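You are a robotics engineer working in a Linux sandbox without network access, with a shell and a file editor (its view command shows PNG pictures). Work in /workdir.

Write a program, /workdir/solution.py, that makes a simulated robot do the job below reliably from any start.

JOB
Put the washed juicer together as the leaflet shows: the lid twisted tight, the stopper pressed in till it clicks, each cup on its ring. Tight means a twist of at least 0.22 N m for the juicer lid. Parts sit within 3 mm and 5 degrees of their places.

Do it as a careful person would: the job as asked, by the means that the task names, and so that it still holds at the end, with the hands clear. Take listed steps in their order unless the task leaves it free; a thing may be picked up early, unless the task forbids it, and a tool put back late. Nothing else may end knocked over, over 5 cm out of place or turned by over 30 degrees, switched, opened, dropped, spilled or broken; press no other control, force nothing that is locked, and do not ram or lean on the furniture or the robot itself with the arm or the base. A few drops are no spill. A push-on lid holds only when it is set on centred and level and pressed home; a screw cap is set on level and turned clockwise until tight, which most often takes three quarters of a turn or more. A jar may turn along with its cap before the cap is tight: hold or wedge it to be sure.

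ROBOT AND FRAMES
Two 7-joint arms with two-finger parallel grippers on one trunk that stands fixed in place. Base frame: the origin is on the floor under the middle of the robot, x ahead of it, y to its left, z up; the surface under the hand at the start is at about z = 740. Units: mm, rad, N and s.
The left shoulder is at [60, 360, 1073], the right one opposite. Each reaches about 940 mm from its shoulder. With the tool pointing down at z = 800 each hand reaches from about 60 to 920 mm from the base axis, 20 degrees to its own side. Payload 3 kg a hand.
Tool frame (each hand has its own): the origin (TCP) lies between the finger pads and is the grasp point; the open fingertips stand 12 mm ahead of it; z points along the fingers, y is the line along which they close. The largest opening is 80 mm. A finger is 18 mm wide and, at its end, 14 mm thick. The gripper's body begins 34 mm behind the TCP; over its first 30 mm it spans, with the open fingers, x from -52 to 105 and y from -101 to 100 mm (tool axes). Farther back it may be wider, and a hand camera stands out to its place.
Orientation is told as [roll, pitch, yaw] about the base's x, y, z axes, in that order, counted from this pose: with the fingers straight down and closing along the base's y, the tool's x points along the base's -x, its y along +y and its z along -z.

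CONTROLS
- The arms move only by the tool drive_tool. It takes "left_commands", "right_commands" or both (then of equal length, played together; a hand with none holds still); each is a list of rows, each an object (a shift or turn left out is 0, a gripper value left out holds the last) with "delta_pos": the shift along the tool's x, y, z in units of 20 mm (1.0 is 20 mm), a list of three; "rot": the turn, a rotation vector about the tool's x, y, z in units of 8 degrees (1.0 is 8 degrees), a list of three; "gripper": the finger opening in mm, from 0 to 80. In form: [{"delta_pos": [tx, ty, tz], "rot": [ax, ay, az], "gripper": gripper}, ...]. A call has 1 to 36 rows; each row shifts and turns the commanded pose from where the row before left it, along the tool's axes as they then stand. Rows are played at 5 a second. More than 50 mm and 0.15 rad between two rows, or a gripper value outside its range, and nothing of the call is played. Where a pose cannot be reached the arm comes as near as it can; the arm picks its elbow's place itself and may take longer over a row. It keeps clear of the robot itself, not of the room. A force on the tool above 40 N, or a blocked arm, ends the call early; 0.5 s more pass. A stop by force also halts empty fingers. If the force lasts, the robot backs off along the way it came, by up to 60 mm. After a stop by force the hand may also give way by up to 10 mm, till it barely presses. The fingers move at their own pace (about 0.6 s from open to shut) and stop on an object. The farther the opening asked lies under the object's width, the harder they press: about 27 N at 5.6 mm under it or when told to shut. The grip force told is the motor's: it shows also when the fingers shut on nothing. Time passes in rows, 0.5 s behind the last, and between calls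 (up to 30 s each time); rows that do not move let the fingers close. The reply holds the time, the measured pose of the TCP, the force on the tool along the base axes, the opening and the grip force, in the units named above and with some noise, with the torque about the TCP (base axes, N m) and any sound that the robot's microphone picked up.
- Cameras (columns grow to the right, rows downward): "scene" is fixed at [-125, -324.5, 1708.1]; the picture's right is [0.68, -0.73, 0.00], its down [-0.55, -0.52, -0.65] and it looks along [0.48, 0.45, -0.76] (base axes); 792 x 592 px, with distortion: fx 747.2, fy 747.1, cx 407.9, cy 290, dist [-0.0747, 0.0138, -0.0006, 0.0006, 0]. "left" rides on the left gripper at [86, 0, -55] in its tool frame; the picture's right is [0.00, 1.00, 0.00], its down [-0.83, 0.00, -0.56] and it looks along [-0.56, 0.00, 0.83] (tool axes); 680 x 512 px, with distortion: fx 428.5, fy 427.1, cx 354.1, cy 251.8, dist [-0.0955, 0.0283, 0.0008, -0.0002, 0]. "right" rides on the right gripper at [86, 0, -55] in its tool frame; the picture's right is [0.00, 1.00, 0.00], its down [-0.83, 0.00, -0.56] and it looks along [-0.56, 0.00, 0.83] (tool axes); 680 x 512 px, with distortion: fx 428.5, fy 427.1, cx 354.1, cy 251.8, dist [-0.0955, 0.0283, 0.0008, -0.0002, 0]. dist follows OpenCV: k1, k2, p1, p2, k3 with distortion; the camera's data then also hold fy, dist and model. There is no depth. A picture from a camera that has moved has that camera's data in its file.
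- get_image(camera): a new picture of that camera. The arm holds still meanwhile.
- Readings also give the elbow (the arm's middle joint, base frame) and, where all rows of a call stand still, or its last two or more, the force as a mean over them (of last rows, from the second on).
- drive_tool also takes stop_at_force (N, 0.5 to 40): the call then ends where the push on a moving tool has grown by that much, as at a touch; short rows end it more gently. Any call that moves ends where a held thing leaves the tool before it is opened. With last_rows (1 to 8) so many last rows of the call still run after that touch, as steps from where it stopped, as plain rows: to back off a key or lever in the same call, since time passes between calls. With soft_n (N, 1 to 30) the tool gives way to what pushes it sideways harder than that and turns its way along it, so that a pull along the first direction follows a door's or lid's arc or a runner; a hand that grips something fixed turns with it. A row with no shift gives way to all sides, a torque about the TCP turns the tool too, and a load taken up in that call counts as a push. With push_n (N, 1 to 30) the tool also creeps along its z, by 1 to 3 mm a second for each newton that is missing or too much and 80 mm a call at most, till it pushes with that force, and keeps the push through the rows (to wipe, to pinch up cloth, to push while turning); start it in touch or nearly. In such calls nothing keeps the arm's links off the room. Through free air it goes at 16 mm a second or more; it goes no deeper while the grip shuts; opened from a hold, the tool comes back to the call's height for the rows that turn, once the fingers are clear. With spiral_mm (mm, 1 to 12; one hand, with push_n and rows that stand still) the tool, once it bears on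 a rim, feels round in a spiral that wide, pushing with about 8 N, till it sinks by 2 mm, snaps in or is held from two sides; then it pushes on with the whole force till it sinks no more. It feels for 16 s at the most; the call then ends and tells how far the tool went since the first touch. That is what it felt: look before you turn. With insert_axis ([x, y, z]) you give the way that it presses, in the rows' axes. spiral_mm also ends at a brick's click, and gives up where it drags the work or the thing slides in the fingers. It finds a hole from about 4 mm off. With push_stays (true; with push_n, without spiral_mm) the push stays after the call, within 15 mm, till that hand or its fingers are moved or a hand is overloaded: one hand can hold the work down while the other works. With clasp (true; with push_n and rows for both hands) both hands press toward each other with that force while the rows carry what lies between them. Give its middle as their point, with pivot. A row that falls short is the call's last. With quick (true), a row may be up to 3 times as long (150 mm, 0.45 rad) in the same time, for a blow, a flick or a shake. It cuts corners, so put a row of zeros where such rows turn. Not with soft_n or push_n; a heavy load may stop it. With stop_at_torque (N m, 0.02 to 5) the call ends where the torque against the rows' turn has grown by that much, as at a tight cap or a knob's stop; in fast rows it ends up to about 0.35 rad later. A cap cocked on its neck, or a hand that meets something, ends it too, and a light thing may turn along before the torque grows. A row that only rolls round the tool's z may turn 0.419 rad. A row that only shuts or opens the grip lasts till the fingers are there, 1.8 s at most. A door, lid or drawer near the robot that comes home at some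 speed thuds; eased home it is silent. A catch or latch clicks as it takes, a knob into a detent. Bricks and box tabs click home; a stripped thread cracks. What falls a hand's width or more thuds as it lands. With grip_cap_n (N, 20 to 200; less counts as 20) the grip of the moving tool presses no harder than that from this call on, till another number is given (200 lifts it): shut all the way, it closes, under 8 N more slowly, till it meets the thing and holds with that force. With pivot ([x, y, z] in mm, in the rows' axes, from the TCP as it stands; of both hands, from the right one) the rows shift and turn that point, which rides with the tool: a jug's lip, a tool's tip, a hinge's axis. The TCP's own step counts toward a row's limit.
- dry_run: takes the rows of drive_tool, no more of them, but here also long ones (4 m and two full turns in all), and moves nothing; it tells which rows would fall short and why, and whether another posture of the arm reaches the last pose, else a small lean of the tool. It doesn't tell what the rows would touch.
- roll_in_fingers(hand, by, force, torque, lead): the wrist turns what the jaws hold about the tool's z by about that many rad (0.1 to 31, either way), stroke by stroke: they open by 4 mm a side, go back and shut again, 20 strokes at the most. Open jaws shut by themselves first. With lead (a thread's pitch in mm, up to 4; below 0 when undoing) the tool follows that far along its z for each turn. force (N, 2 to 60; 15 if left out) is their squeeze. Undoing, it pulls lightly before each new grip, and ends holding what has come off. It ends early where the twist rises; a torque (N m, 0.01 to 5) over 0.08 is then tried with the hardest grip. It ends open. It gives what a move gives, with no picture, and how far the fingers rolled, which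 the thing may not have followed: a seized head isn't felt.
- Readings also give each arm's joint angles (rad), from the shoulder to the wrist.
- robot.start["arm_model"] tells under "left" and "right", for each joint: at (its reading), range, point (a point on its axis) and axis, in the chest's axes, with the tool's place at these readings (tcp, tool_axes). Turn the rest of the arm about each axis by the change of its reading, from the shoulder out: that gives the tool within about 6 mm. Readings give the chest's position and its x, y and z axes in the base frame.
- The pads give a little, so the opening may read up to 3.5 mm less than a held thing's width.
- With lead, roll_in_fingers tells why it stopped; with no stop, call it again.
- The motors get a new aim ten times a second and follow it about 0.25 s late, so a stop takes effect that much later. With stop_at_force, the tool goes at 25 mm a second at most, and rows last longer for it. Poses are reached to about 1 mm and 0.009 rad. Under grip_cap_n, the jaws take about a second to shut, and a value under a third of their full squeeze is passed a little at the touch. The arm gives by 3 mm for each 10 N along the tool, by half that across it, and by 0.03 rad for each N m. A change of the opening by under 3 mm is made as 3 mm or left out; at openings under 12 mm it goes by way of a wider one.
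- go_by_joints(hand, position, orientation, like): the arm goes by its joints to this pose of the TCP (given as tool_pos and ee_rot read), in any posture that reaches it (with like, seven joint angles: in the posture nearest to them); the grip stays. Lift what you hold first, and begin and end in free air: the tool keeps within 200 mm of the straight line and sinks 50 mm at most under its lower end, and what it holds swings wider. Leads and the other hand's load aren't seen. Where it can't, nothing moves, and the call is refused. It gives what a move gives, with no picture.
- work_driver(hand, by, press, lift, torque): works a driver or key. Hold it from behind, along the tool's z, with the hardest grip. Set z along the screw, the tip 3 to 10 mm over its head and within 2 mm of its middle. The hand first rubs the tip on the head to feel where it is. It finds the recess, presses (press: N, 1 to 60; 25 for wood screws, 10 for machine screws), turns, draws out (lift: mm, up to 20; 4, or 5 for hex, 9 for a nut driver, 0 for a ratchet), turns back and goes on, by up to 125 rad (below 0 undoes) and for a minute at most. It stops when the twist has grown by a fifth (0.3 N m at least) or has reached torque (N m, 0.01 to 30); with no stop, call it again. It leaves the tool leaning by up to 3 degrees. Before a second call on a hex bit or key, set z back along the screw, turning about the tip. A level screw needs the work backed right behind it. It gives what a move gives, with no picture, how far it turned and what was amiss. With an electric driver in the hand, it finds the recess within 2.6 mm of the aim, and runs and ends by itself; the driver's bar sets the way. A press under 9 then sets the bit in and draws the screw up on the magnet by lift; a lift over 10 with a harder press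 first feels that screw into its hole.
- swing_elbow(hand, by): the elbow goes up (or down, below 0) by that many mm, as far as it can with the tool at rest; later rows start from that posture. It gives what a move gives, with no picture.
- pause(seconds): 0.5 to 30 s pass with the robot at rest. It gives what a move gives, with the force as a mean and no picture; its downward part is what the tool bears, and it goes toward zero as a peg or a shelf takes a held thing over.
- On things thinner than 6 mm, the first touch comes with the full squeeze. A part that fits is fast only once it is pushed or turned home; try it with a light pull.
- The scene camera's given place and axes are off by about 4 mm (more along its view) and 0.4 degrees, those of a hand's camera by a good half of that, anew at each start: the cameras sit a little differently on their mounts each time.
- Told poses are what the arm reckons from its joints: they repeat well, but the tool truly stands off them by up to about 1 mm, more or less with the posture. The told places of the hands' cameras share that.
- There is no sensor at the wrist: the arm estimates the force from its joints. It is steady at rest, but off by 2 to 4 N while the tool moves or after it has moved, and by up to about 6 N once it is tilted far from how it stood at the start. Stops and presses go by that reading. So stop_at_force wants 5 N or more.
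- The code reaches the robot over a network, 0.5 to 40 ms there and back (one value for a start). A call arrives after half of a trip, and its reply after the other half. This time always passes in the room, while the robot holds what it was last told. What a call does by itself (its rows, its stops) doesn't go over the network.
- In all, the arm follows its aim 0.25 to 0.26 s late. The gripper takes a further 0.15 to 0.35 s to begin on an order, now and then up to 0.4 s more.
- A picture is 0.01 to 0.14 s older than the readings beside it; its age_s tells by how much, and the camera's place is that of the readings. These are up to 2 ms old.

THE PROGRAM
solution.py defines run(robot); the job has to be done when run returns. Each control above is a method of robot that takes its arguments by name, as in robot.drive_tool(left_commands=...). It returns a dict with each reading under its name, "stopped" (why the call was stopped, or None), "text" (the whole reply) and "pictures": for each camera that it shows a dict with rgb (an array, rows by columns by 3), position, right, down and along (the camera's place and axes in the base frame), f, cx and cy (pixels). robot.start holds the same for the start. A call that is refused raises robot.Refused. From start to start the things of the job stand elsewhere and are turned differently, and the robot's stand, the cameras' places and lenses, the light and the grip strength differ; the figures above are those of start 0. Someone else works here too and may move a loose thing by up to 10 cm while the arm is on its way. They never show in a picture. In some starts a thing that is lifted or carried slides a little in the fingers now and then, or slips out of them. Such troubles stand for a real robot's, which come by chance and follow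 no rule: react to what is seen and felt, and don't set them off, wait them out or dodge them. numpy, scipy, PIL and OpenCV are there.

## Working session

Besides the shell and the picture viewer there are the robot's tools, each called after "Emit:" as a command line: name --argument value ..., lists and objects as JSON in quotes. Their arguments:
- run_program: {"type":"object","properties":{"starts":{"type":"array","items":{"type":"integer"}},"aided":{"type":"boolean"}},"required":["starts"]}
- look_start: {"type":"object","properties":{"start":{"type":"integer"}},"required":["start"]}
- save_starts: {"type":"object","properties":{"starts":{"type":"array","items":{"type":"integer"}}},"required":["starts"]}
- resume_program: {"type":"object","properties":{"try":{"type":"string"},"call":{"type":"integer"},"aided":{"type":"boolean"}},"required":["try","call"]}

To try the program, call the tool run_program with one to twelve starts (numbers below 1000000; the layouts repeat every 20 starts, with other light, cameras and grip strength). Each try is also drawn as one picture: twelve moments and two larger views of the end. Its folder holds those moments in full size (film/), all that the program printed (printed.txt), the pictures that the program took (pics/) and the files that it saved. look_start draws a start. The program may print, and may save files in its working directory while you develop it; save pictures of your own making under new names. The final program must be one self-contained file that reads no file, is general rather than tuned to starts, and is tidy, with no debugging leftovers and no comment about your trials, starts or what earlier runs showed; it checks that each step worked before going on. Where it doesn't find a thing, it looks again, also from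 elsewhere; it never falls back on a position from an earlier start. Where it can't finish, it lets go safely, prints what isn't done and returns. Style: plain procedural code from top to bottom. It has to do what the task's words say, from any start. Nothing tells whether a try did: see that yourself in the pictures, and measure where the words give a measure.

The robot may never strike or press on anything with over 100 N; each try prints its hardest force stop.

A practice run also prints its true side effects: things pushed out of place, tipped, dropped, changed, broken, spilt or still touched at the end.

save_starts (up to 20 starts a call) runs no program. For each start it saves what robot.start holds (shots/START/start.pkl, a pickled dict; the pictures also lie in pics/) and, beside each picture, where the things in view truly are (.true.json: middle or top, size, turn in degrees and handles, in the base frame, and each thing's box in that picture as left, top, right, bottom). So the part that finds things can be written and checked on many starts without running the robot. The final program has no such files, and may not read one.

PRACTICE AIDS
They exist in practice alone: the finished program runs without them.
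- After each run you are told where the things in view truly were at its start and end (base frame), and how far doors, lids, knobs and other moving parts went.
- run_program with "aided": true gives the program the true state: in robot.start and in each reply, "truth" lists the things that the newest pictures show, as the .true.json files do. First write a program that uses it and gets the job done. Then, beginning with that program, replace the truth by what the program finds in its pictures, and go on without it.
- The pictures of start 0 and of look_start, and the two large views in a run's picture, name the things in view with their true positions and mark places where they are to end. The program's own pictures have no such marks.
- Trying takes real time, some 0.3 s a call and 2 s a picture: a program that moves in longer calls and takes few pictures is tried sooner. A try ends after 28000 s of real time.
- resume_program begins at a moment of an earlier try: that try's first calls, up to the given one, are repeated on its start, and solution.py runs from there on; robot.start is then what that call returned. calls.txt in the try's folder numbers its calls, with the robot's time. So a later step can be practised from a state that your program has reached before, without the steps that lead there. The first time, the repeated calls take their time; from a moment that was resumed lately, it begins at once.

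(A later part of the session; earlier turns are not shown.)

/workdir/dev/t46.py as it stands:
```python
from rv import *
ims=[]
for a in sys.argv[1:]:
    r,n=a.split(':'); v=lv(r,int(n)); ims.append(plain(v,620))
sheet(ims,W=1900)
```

```bash
cd /workdir; for s in 228 230 231 232 233; do echo "#### $s"; grep -v '      \. ' runs/042_start$s/log.txt | awk '/DROPPED/{f=1} f' | grep -vE ' (travel|recover|reach_for [a-z]+ (left|right)$)' | cut -c1-150 | head -34; done
```

```text
#### 228
 170  235.8 !!! DROPPED cage
 172  240.7 find cage
 184  250.4    fit cage q 0.19 moved [-0.5, -1.1, -0.5] yaw 0.0 tilt 0.3 ERR [-108.2, 69.4, 93.0] yaw 0.0 truetilt 173 age 0
 184  250.4    fit cage q 0.23 moved [-2.1, 0.2, -16.0] yaw -0.0 tilt 4.1 ERR [-108.0, 70.2, 89.4] yaw 0.0 truetilt 173 age 0
 184  250.4    fit cage q 0.17 moved [1.7, -1.0, 7.2] yaw 0.0 tilt 1.2 ERR [-105.8, 68.9, 125.7] yaw 0.0 truetilt 173 age 0
 184  250.4    fit cage q 0.16 moved [-1.5, 0.0, 0.5] yaw -0.0 tilt 0.9 ERR [-109.0, 70.0, 132.0] yaw 0.0 truetilt 173 age 0
 194  260.8    search cage q 0.10 [625.6, -90.8] ERR [-139.4, -117.8, -5.2] yaw 0.0 truetilt 173 age 0
 194  260.8    fallen cage {} q 0.25 tilt 89 ERR [-77.5, 41.4, 19.6] yaw 0.0 truetilt 173 age 0 spots [[669.0, 75.0], [731.0, -15.0], [499.0, 105.0], 
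 207  289.6    search cage q 0.03 [666.2, 45.9] ERR [-98.8, 18.9, -5.5] yaw 0.0 truetilt 173 age 0
 207  289.6    fallen cage {} q 0.36 tilt 91 ERR [-70.2, 58.0, 19.8] yaw 0.0 truetilt 173 age 0 spots [[688.0, 68.0]] cpu 3
 207  289.6    fallen cage {'leaning': True} q 0.37 tilt 114 ERR [-60.1, 60.3, 22.1] yaw 0.0 truetilt 173 age 0 spots [[688.0, 68.0]] cpu 13
 207  289.6 move_on_table cage
 207  289.6 !!! move_on_table no hand can get at the cage
 208  316.6 move_on_table cage
 208  316.6 !!! move_on_table no hand can get at the cage
 209  326.5 move_on_table cage
 209  326.5 !!! move_on_table no hand can get at the cage
 210  336.7 move_on_table cage
 210  336.7 !!! move_on_table no hand can get at the cage
 211  347.4 move_on_table cage
 211  347.4 !!! move_on_table no hand can get at the cage
 211  347.4 move_on_table cage
 211  347.4 !!! move_on_table no hand can get at the cage
 211  347.4 move_on_table cage
 211  347.4 !!! move_on_table no hand can get at the cage
 211  347.4 ===== park left cpu 232
 215  374.4 ===== park right cpu 233
#### 230
 269  356.2 !!! DROPPED strainer
 271  361.1 find strainer
 283  370.9    fit strainer q 0.23 moved [-4.1, 0.8, -3.0] yaw -0.2 tilt 4.1 ERR [-5.9, -0.4, -39.3] yaw 0.0 truetilt 44 age 0
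 283  370.9    fit strainer q 0.25 moved [-4.1, 0.7, -14.4] yaw -0.2 tilt 4.3 ERR [-6.2, -0.7, -38.7] yaw 0.0 truetilt 44 age 0
 283  370.9    fit strainer q 0.20 moved [2.0, -1.4, -10.7] yaw -0.2 tilt 10.6 ERR [-4.0, -3.5, -22.5] yaw 0.0 truetilt 44 age 0
 283  370.9    fit strainer q 0.12 moved [-1.9, 1.2, -0.9] yaw 0.0 tilt 0.3 ERR [-2.2, -1.6, 0.9] yaw 0.0 truetilt 44 age 0
 293  380.8    search strainer q 0.07 [463.9, 90.7] ERR [-65.1, 81.7, -135.8] yaw 0.0 truetilt 44 age 0
 293  380.8    fallen strainer {} q 0.45 tilt 76 ERR [32.4, 2.6, -126.8] yaw 0.0 truetilt 44 age 0 spots [[555.0, 18.0], [481.0, 104.0], [513.0, 120.0
 306  402.6    search strainer q 0.04 [536.3, -15.1] ERR [7.3, -24.1, -135.3] yaw 0.0 truetilt 44 age 0
 306  402.6    fallen strainer {} q 0.22 tilt 76 ERR [26.3, 5.5, -126.8] yaw 0.0 truetilt 44 age 0 spots [[561.0, 12.0]] cpu 1
 306  402.6    fallen strainer {'leaning': True} q 0.42 tilt 14 ERR [37.4, 8.8, -125.5] yaw 0.0 truetilt 44 age 0 spots [[561.0, 12.0]] cpu 5
 306  402.6 move_on_table strainer
 306  402.6 !!! move_on_table no hand can get at the strainer
 307  424.2 move_on_table strainer
 307  424.2 !!! move_on_table no hand can get at the strainer
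 308  439.2 move_on_table strainer
 308  439.2 !!! move_on_table no hand can get at the strainer
 309  453.9 move_on_table strainer
 309  453.9 !!! move_on_table no hand can get at the strainer
 309  453.9 move_on_table strainer
 309  453.9 !!! move_on_table no hand can get at the strainer
 309  453.9 move_on_table strainer
 309  453.9 !!! move_on_table no hand can get at the strainer
 309  453.9 move_on_table strainer
 309  453.9 !!! move_on_table no hand can get at the strainer
 309  453.9 ===== park left cpu 222
 313  489.4 ===== park right cpu 222
#### 231
 139  194.3 !!! DROPPED seal
 141  199.2 find seal
 161  219.3    fit seal q 0.07 moved [0.1, -1.2, -0.2] yaw 0.0 tilt 0.1 ERR [20.8, 11.8, -7.9] yaw 0.0 truetilt 19 age 0
 161  219.3    fit seal q 0.11 moved [1.3, -0.1, 0.5] yaw 0.0 tilt 0.2 ERR [21.9, 13.0, 4.8] yaw 0.0 truetilt 19 age 0
 161  219.3    fit seal q 0.07 moved [-0.1, 2.3, -0.8] yaw -0.0 tilt 0.3 ERR [20.5, 15.4, 16.5] yaw 0.0 truetilt 19 age 0
 161  219.3    fit seal q 0.10 moved [-0.9, 0.4, -0.4] yaw 0.0 tilt 0.3 ERR [19.8, 13.5, 29.9] yaw 0.0 truetilt 19 age 0
 171  228.3    search seal q 0.10 [544.9, -123.8] ERR [-3.1, -146.8, -103.1] yaw 0.0 truetilt 19 age 0
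 171  228.3    fallen seal {} q 0.17 tilt 90 ERR [115.1, -171.6, -91.5] yaw 0.0 truetilt 19 age 0 spots [[549.0, 22.0], [523.0, -60.0], [667.0, -148.0
 193  254.2    search seal q 0.08 [678.5, -152.0] ERR [130.5, -175.0, -103.1] yaw 0.0 truetilt 19 age 0
 193  254.2    fallen seal {} q 0.13 tilt 91 ERR [114.5, -178.4, -94.8] yaw 0.0 truetilt 19 age 0 spots [[663.0, -149.0]] cpu 1
 193  254.2    fallen seal {'leaning': True} q 0.16 tilt 96 ERR [115.2, -173.3, -88.6] yaw 0.0 truetilt 19 age 0 spots [[663.0, -149.0]] cpu 7
 193  254.2    fallen seal {'leaning': True} q 0.69 tilt 18 ERR [-0.4, -0.3, 0.5] yaw 0.0 truetilt 19 age 0 spots [[569.0, 36.0], [569.0, 36.0], [569.
 193  254.2 move_on_table seal
 193  254.2 take seal ('left', (8, 33.5, 10, 0), -10, 0, -6, 0)
 208  302.8    fit seal q 0.81 moved [0.7, -0.1, -1.0] yaw -0.0 tilt 18.3 ERR [0.2, -0.4, -0.6] yaw 0.0 truetilt 19 age 0
 211  307.4    fit seal q 0.70 moved [-0.6, -0.9, -0.1] yaw -0.7 tilt 15.4 ERR [-0.3, 0.0, 0.4] yaw 0.0 truetilt 15 age 0
 216  315.6 !!! take the seal is not in the left hand
 217  318.6 find seal
 228  327.0    fit seal q 0.20 moved [-11.5, -14.4, 4.8] yaw 0.2 tilt 8.8 ERR [4.6, 3.5, -3.0] yaw 0.0 truetilt 24 age 0
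 228  327.0    fit seal q 0.11 moved [1.7, -0.0, 0.6] yaw -0.0 tilt 0.2 ERR [17.3, 17.1, 4.9] yaw 0.0 truetilt 24 age 0
 228  327.0    fit seal q 0.08 moved [-0.8, 2.2, -1.0] yaw 0.0 tilt 0.3 ERR [14.8, 19.3, 16.3] yaw 0.0 truetilt 24 age 0
 228  327.0    fit seal q 0.09 moved [-1.1, 0.5, 0.1] yaw -0.0 tilt 0.2 ERR [14.6, 17.6, 30.4] yaw 0.0 truetilt 24 age 0
 239  337.4    search seal q 0.11 [555.9, -122.3] ERR [2.9, -141.3, -102.8] yaw 0.0 truetilt 24 age 0
 239  337.4    fallen seal {} q 0.22 tilt 89 ERR [-7.4, -128.8, -88.6] yaw 0.0 truetilt 24 age 0 spots [[562.0, 29.0], [524.0, -61.0], [560.0, -141.0]
 262  364.3    search seal q 0.13 [574.4, -126.9] ERR [21.4, -145.9, -103.2] yaw 0.0 truetilt 24 age 0
 262  364.3    fallen seal {} q 0.20 tilt 90 ERR [-10.3, -122.7, -91.3] yaw 0.0 truetilt 24 age 0 spots [[546.0, -110.0]] cpu 1
 262  364.3    fallen seal {'leaning': True} q 0.20 tilt 90 ERR [-13.0, -122.7, -90.5] yaw 0.0 truetilt 24 age 0 spots [[546.0, -110.0]] cpu 4
 262  364.3    fallen seal {'leaning': True} q 0.70 tilt 24 ERR [0.0, 0.1, 1.2] yaw 0.0 truetilt 24 age 0 spots [[569.0, 36.0], [569.0, 36.0], [569.0,
 262  364.3 move_on_table seal
 262  364.3 take seal ('left', (8, 33.5, 10, 0), -20, 0, -6, 0)
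 276  411.7    fit seal q 0.78 moved [0.3, -0.3, -0.9] yaw 0.0 tilt 24.0 ERR [0.2, -0.2, 0.3] yaw 0.0 truetilt 24 age 0
 281  419.1 !!! reach_for something is in the way to the seal
 282  422.1 move_on_table seal
 282  422.1 take seal ('right', (8, 33.5, 10, 0), 20, 0, 6, 0)
#### 232
 171  214.4 !!! DROPPED cage
 173  219.3 find cage
 186  230.1    fit cage q 0.25 moved [0.1, -0.0, -6.5] yaw 0.0 tilt 3.2 ERR [-82.2, -50.7, 71.9] yaw 0.0 truetilt 98 age 0
 186  230.1    fit cage q 0.19 moved [0.7, 0.3, -7.6] yaw -0.0 tilt 4.0 ERR [-82.0, -49.0, 82.8] yaw 0.0 truetilt 98 age 0
 186  230.1    fit cage q 0.19 moved [-1.9, -4.2, 3.4] yaw -0.0 tilt 3.4 ERR [-82.2, -55.8, 106.9] yaw 0.0 truetilt 98 age 0
 186  230.1    fit cage q 0.19 moved [1.1, -0.2, 1.3] yaw -0.0 tilt 0.2 ERR [-79.8, -50.2, 117.8] yaw 0.0 truetilt 98 age 0
 198  242.8    search cage q 0.09 [931.2, 260.7] ERR [110.2, 104.7, -20.6] yaw 0.0 truetilt 98 age 0
 198  242.8    fallen cage {} q 0.31 tilt 89 ERR [-37.0, -28.6, 4.6] yaw 0.0 truetilt 98 age 0 spots [[770.0, 123.0], [804.0, 221.0], [696.0, 245.0], 
 211  272.6    search cage q 0.00 None 
 211  272.6    fallen cage {} q 0.37 tilt 89 ERR [-37.3, -30.6, 5.0] yaw 0.0 truetilt 98 age 0 spots [[784.0, 127.0]] cpu 2
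 211  272.6    fallen cage {'leaning': True} q 0.34 tilt 110 ERR [-38.5, -27.3, 11.4] yaw 0.0 truetilt 98 age 0 spots [[784.0, 127.0]] cpu 12
 211  272.6    fallen cage {'leaning': True} q 0.26 tilt 173 ERR [-84.4, -49.9, 77.5] yaw 0.0 truetilt 98 age 0 spots [[740.0, 106.0], [740.0, 106.0],
 266  347.2    search cage q 0.17 [778.1, -150.0] ERR [-42.9, -306.0, -20.9] yaw 0.0 truetilt 98 age 0
 266  347.2    fallen cage {} q 0.07 tilt 90 ERR [-225.4, -629.9, -4.1] yaw 0.0 truetilt 98 age 0 spots [[595.0, -480.0], [583.0, -444.0], [579.0, -36
 283  386.1    search cage q 0.13 [771.4, -150.4] ERR [-49.6, -306.4, -21.2] yaw 0.0 truetilt 98 age 0
 283  386.1    fallen cage {} q 0.17 tilt 179 ERR [-54.9, -307.8, -21.6] yaw 0.0 truetilt 98 age 0 spots [[778.0, -150.0]] cpu 4
 283  386.1    fallen cage {'leaning': True} q 0.19 tilt 174 ERR [-42.6, -324.0, -8.1] yaw 0.0 truetilt 98 age 0 spots [[778.0, -150.0]] cpu 23
 283  386.1 move_on_table cage
 283  386.1 take cage ('left', (51.5, 4, 9, 43.4), -50, 1, -6, 0)
 298  433.3    fit cage q 0.31 moved [-0.7, 2.9, -0.5] yaw -3.2 tilt 87.8 ERR [-36.1, -29.6, 5.2] yaw 0.0 truetilt 98 age 0
 301  439.2 !!! reach_for something is in the way to the cage
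 302  442.2 move_on_table cage
 302  442.2 take cage ('left', (51.5, 4, 9, 43.4), -55, 1, -6, 0)
 307  446.5    fit cage q 0.19 moved [1.3, 5.1, -0.1] yaw -0.9 tilt 87.4 ERR [-52.7, 12.3, 8.2] yaw 0.0 truetilt 90 age 0
 307  446.5 !!! reach_for the cage is not where it was
 308  449.8 find cage
 321  461.6    fit cage q 0.26 moved [-0.9, 1.2, -7.7] yaw 0.1 tilt 4.9 ERR [-102.8, -12.1, 73.7] yaw 0.0 truetilt 90 age 0
 321  461.6    fit cage q 0.20 moved [-10.2, 2.7, -12.6] yaw -0.0 tilt 4.9 ERR [-107.9, -9.8, 80.8] yaw 0.0 truetilt 90 age 0
 321  461.6    fit cage q 0.19 moved [-2.1, -1.1, 6.0] yaw 0.0 tilt 6.1 ERR [-99.1, -13.2, 112.3] yaw 0.0 truetilt 90 age 0
 321  461.6    fit cage q 0.19 moved [1.6, -0.3, 0.7] yaw 0.0 tilt 0.6 ERR [-98.5, -12.5, 120.2] yaw 0.0 truetilt 90 age 0
 333  474.6    search cage q 0.06 [933.9, 269.9] ERR [93.9, 151.9, -17.3] yaw 0.0 truetilt 90 age 0
 333  474.6    fallen cage {} q 0.24 tilt 88 ERR [-65.0, -19.1, 7.2] yaw 0.0 truetilt 90 age 0 spots [[765.0, 108.0], [707.0, 266.0], [687.0, 234.0], 
 347  504.4    search cage q 0.06 [748.5, 81.5] ERR [-91.5, -36.5, -17.4] yaw 0.0 truetilt 90 age 0
 347  504.4    fallen cage {} q 0.25 tilt 90 ERR [-61.1, -25.3, 3.6] yaw 0.0 truetilt 90 age 0 spots [[775.0, 99.0]] cpu 2
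#### 233
 266  332.4 !!! DROPPED strainer
 268  337.3 find strainer
 286  355.3    fit strainer q 0.57 moved [1.4, -1.2, 0.4] yaw 0.0 tilt 0.1 ERR [0.5, -1.0, 0.1] yaw 0.0 truetilt 0 age 0
 286  355.3    fit strainer q 0.57 moved [1.4, -1.2, -11.7] yaw -0.0 tilt 0.2 ERR [0.5, -1.0, 0.1] yaw 0.0 truetilt 0 age 0
 286  355.3    fit strainer q 0.22 moved [1.3, -1.8, -13.5] yaw -0.0 tilt 0.8 ERR [0.9, -1.5, 11.2] yaw 0.0 truetilt 0 age 0
 286  355.3    fit strainer q 0.10 moved [-0.6, -2.4, -0.7] yaw 0.0 tilt 0.4 ERR [-1.6, -2.3, 37.1] yaw 0.0 truetilt 0 age 0
 286  355.3 ===== put_on auger cpu 122
 286  355.3 take auger ('right', (66, 22, 6, 0), 0, 0, 0, 0)
 291  360.9    fit auger q 0.57 moved [0.8, 0.4, 0.1] yaw 0.0 tilt 0.0 ERR [0.8, -0.0, 0.1] yaw 0.0 truetilt 0 age 0
 294  365.3    fit auger q 0.58 moved [-0.5, 0.5, 0.0] yaw 0.0 tilt 0.0 ERR [0.4, 0.5, 0.0] yaw 0.0 truetilt 0 age 0
 301  372.5 line_up right auger
 302  372.5    fit auger q 0.45 moved [0.5, -1.0, 0.3] yaw 0.0 tilt 0.5 ERR [-0.0, -0.2, 0.7] yaw 0.0 truetilt 1 age 0
 302  372.5    fit motor q 0.63 moved [0.1, 0.3, 1.4] yaw 0.0 tilt 0.0 ERR [0.3, 0.2, 1.4] yaw 0.1 truetilt 0 age 0
 302  372.5 lower right auger
 305  377.1 line_up right auger
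 306  377.1    fit auger q 0.45 moved [-0.0, 0.2, 0.0] yaw -0.0 tilt 0.3 ERR [0.1, 0.5, 0.5] yaw 0.0 truetilt 0 age 0
 306  377.1    fit motor q 0.72 moved [-0.4, 0.1, 0.8] yaw 0.0 tilt 0.0 ERR [-0.1, 0.3, 0.8] yaw 0.1 truetilt 0 age 0
 311  382.9 turn_in_auger right
 318  391.0 let_go right
 320  395.8 check_seated right auger
 321  395.8    fit motor q 0.71 moved [-0.3, -0.8, 1.0] yaw -0.0 tilt 0.0 ERR [-0.4, -0.5, 1.0] yaw 0.1 truetilt 0 age 0
 321  395.8    fit auger q 0.59 moved [0.4, 0.4, 0.3] yaw 0.0 tilt 0.2 ERR [-0.1, -0.1, 0.3] yaw 0.0 truetilt 0 age 0
 321  395.8 ===== put_on lid cpu 123
 321  395.8 take lid ('right', (81, 49, 0, 0), 0, 0, 0, 0)
 327  401.2    fit lid q 0.60 moved [-0.6, 0.6, 1.0] yaw 0.0 tilt 0.0 ERR [0.2, -0.1, 1.5] yaw 0.0 truetilt 0 age 0
 330  405.5    fit lid q 0.66 moved [-0.1, -0.5, 0.5] yaw 0.0 tilt 0.0 ERR [0.1, -0.7, 1.0] yaw 0.0 truetilt 0 age 0
 339  415.8 !!! DROPPED lid
 341  420.7 find lid
 353  429.4    fit lid q 0.12 moved [-0.1, 0.9, 0.7] yaw -0.0 tilt 0.4 ERR [-121.3, 40.2, 142.2] yaw 0.0 truetilt 113 age 0
 353  429.4    fit lid q 0.13 moved [0.9, 3.6, -0.9] yaw -0.0 tilt 0.6 ERR [-119.6, 42.5, 152.6] yaw 0.0 truetilt 113 age 0
 353  429.4    fit lid q 0.11 moved [-2.1, -2.0, -1.0] yaw 0.0 tilt 0.6 ERR [-123.2, 36.8, 165.5] yaw 0.0 truetilt 113 age 0
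 353  429.4    fit lid q 0.09 moved [-0.7, -2.4, -0.5] yaw -0.0 tilt 0.4 ERR [-121.9, 37.0, 179.0] yaw 0.0 truetilt 113 age 0
 363  439.5    search lid q 0.06 [436.6, -72.7] ERR [-204.4, -32.7, 7.0] yaw 0.0 truetilt 113 age 0
 363  439.5    fallen lid {} q 0.29 tilt 113 ERR [-103.1, 15.0, 7.9] yaw 0.0 truetilt 113 age 0 spots [[539.0, -27.0], [461.0, 139.0], [413.0, -13.0],
```

```bash
cd /workdir; awk '$1>=205 && $1<=217 || $1>=274 && $1<=282' runs/042_start231/log.txt | cut -c1-200; grep -v '      \. ' runs/042_start233/log.txt | awk '$1>=363' | cut -c1-210 | head -40; cd dev; export OMP_NUM_THREADS=1; python t46.py 042_start231:208 042_start231:211 042_start231:276 042_start233:363 042_start230:283 042_start228:194
```

```text
 205  300.0      . l 6 [501.1, 188.4, 1014.3] [7.8, -1.2, -38.5] F [-0.6, -0.6, 0.9] Tz 0.13 w 54.1 0.0 el 25 ey 326 q13 [-0.02, 0.42]  
 206  301.7      . l 6 [526.0, 12.8, 1013.1] [15.6, -1.4, -76.6] F [-1.5, 0.6, 0.4] Tz 0.23 w 54.1 0.0 el 17 ey 304 q13 [0.12, 0.56]  
 207  302.8      . l 2 [525.7, 13.6, 932.7] [15.7, -1.5, -76.5] F [0.0, -0.1, 0.9] Tz 0.21 w 54.1 0.0 el 42 ey 301 q13 [0.1, 0.56]  
 208  302.8    fit seal q 0.81 moved [0.7, -0.1, -1.0] yaw -0.0 tilt 18.3 ERR [0.2, -0.4, -0.6] yaw 0.0 truetilt 19 age 0
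 209  304.8      . l 3 [532.7, 14.4, 903.8] [16.7, -2.5, -77.1] F [-0.3, -0.1, 2.2] Tz 0.31 w 54.1 0.1 el 47 ey 297 q13 [0.14, 0.5]  
 210  307.4      . l 10 [545.4, 14.9, 864.3] [16.6, -1.9, -77.1] F [-1.8, 0.5, 2.4] Tz 0.29 w 54.1 0.2 el 54 ey 289 q13 [0.18, 0.44]  stopped in row 10 (left hand): the force on the tool changed by as
 211  307.4    fit seal q 0.70 moved [-0.6, -0.9, -0.1] yaw -0.7 tilt 15.4 ERR [-0.3, 0.0, 0.4] yaw 0.0 truetilt 15 age 0
 212  308.3      . l 1 [545.9, 16.1, 863.5] [14.6, -5.2, -77.1] F [-2.9, -0.3, 9.2] Tz 0.29 w 54.1 0.1 el 59 ey 296 q13 [0.14, 0.46]  
 213  309.0      . l 1 [545.6, 15.8, 863.4] [14.7, -5.3, -77.7] F [-1.6, 0.0, 14.0] Tz 0.3 w 53.4 0.0 el 59 ey 296 q13 [0.14, 0.46]  
 214  310.7      . l 3 [539.1, 13.3, 861.2] [14.0, -5.0, -77.8] F [-17.1, -1.2, 10.3] Tz 0.35 w 34.7 6.7 el 62 ey 296 q13 [0.13, 0.47]  
 215  313.6      . l 8 [551.4, 19.3, 921.7] [15.9, -5.6, -77.2] F [-3.1, -1.0, -1.5] Tz 0.15 w 32.3 0.4 el 49 ey 306 q13 [0.07, 0.54]  
 216  315.6 !!! take the seal is not in the left hand
 216  315.6 recover
 217  318.6      . l 5 [551.8, 19.3, 981.8] [15.9, -5.6, -77.2] F [-0.5, 0.4, -2.6] Tz 0.1 w 32.0 0.0 el 34 ey 311 q13 [0.01, 0.62]  
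 217  318.6 find seal
 274  410.6      . l 6 [538.3, 8.7, 1014.8] [9.7, 2.2, -88.1] F [-1.4, 0.4, -0.3] Tz 0.18 w 54.1 0.1 el 14 ey 292 q13 [0.36, 0.31]  
 275  411.7      . l 2 [538.6, 9.3, 935.3] [10.3, 1.3, -88.0] F [-0.8, -0.7, 0.4] Tz 0.29 w 54.1 0.1 el 23 ey 280 q13 [0.37, 0.28]  
 276  411.7    fit seal q 0.78 moved [0.3, -0.3, -0.9] yaw 0.0 tilt 24.0 ERR [0.2, -0.2, 0.3] yaw 0.0 truetilt 24 age 0
 277  413.7      . l 3 [543.6, 9.8, 905.3] [10.2, 1.8, -88.0] F [-1.2, -0.9, 0.8] Tz 0.36 w 54.1 0.1 el 25 ey 272 q13 [0.39, 0.26]  
 278  416.1      . l 10 [548.3, 11.0, 873.5] [10.4, 1.6, -88.3] F [-2.7, -2.4, -0.2] Tz 0.2 w 54.4 1.0 el 28 ey 265 q13 [0.4, 0.23]  stopped in row 9 (left hand): the force on the tool changed by as m
 279  417.1      . l 3 [548.4, 10.9, 871.6] [10.4, 1.6, -88.2] F [-3.5, -2.3, -0.1] Tz 0.17 w 54.7 1.5 el 28 ey 265 q13 [0.4, 0.23]  stopped in row 2 (left hand): the force on the tool changed by as m
 280  418.1      . l 3 [548.7, 10.3, 869.0] [10.2, 1.5, -88.1] F [-3.8, -1.9, 0.1] Tz 0.22 w 54.7 1.8 el 28 ey 264 q13 [0.4, 0.23]  stopped in row 3 (left hand): the force on the tool changed by as mu
 281  419.1      . l 2 [548.7, 10.4, 868.5] [10.6, 1.5, -88.0] F [-4.3, -2.5, 0.4] Tz 0.22 w 54.7 1.9 el 28 ey 264 q13 [0.4, 0.23]  stopped in row 2 (left hand): the force on the tool changed by as mu
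 281  419.1 !!! reach_for something is in the way to the seal
 281  419.1 recover
 282  422.1      . l 5 [549.3, 11.3, 929.4] [10.8, 1.6, -88.1] F [-1.2, -0.3, -1.0] Tz 0.12 w 54.1 0.0 el 24 ey 278 q13 [0.37, 0.28]  
 282  422.1 move_on_table seal
 282  422.1 take seal ('right', (8, 33.5, 10, 0), 20, 0, 6, 0)
 282  422.1 reach_for seal right
 282  422.1 travel left
 363  439.5    search lid q 0.06 [436.6, -72.7] ERR [-204.4, -32.7, 7.0] yaw 0.0 truetilt 113 age 0
 363  439.5    fallen lid {} q 0.29 tilt 113 ERR [-103.1, 15.0, 7.9] yaw 0.0 truetilt 113 age 0 spots [[539.0, -27.0], [461.0, 139.0], [413.0, -13.0], [441.0, -81.0], [445.0, 91.0]] cpu 11
 374  460.0    search lid q 0.03 [512.9, -49.7] ERR [-128.1, -9.7, 6.4] yaw 0.0 truetilt 113 age 0
 374  460.0    fallen lid {} q 0.20 tilt 115 ERR [-92.0, 27.4, 6.8] yaw 0.0 truetilt 113 age 0 spots [[538.0, -25.0]] cpu 2
 374  460.0    fallen lid {'leaning': True} q 0.35 tilt 170 ERR [-105.2, 32.2, 19.4] yaw 0.0 truetilt 113 age 0 spots [[538.0, -25.0]] cpu 11
 374  460.0    fallen lid {'leaning': True} q 0.15 tilt 32 ERR [-70.6, 14.9, 186.8] yaw 0.0 truetilt 113 age 0 spots [[520.0, -1.0], [520.0, -1.0], [520.0, -1.0], [545.0, -1.0], [545.0, -1.0]] cpu 454
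 374  460.0 travel right
 406  516.2 travel left
 435  540.8    search lid q 0.13 [630.4, -32.3] ERR [-10.6, 7.7, 6.3] yaw 0.0 truetilt 113 age 0
 435  540.8    fallen lid {} q 0.16 tilt 117 ERR [261.3, -372.6, 0.2] yaw 0.0 truetilt 113 age 0 spots [[914.0, -464.0], [914.0, -412.0], [914.0, -360.0], [918.0, 484.0]] cpu 14
 441  571.3    search lid q 0.08 [883.3, -408.7] ERR [242.3, -368.7, 6.4] yaw 0.0 truetilt 113 age 0
 441  571.3    fallen lid {} q 0.15 tilt 114 ERR [259.2, -373.0, 0.2] yaw 0.0 truetilt 113 age 0 spots [[902.0, -413.0]] cpu 1
 441  571.3    fallen lid {'leaning': True} q 0.37 tilt 45 ERR [292.4, -371.2, 23.7] yaw 0.0 truetilt 113 age 0 spots [[902.0, -413.0]] cpu 7
 441  571.3 move_on_table lid
 441  571.3 take lid ('right', (81, 49, 0, 0), -85, 0, 6, 0)
 441  571.3 reach_for lid right
 442  581.5 travel right
 446  585.9    fit lid q 0.34 moved [-1.0, -0.6, -2.4] yaw 0.0 tilt 42.7 ERR [289.8, -371.9, 22.8] yaw 0.0 truetilt 113 age 0
 449  590.7 !!! reach_for something is in the way to the lid
 449  590.7 recover
 450  592.8 move_on_table lid
 450  592.8 take lid ('right', (81, 49, 0, 0), -80, 0, 6, 0)
 450  592.8 reach_for lid right
 450  592.8 travel right
 454  595.5    fit lid q 0.35 moved [-2.9, 0.2, 1.0] yaw -0.0 tilt 44.8 ERR [288.2, -371.6, 22.6] yaw 0.0 truetilt 113 age 0
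 457  600.3 !!! reach_for something is in the way to the lid
 457  600.3 recover
 458  601.5 move_on_table lid
 458  601.5 take lid ('right', (81, 49, 0, 0), -85, 0, 6, 0)
 458  601.5 reach_for lid right
 458  601.5 travel right
 462  612.5    fit lid q 0.17 moved [1.1, -0.7, -2.2] yaw -0.0 tilt 41.1 ERR [287.1, -372.2, 22.5] yaw 0.0 truetilt 113 age 0
 462  612.5 !!! reach_for the lid is not where it was
 462  612.5 recover
 463  615.8 find lid
 467  619.1    search lid q 0.11 [884.7, -247.0] ERR [243.7, -207.0, 6.6] yaw 0.0 truetilt 113 age 0
 467  619.1    fallen lid {} q 0.18 tilt 113 ERR [261.1, -204.6, 1.1] yaw 0.0 truetilt 113 age 0 spots [[896.0, -412.0], [918.0, -244.0], [918.0, -296.0], [918.0, -348.0], [914.0, -480.0]] cpu 5
 482  636.9    search lid q 0.08 [880.5, -264.8] ERR [239.5, -224.8, 6.4] yaw 0.0 truetilt 113 age 0
 482  636.9    fallen lid {} q 0.12 tilt 113 ERR [252.4, -219.3, -0.1] yaw 0.0 truetilt 113 age 0 spots [[902.0, -245.0]] cpu 2
 482  636.9    fallen lid {'leaning': True} q 0.25 tilt 42 ERR [286.7, -186.2, 29.1] yaw 0.0 truetilt 113 age 0 spots [[902.0, -245.0]] cpu 16
```

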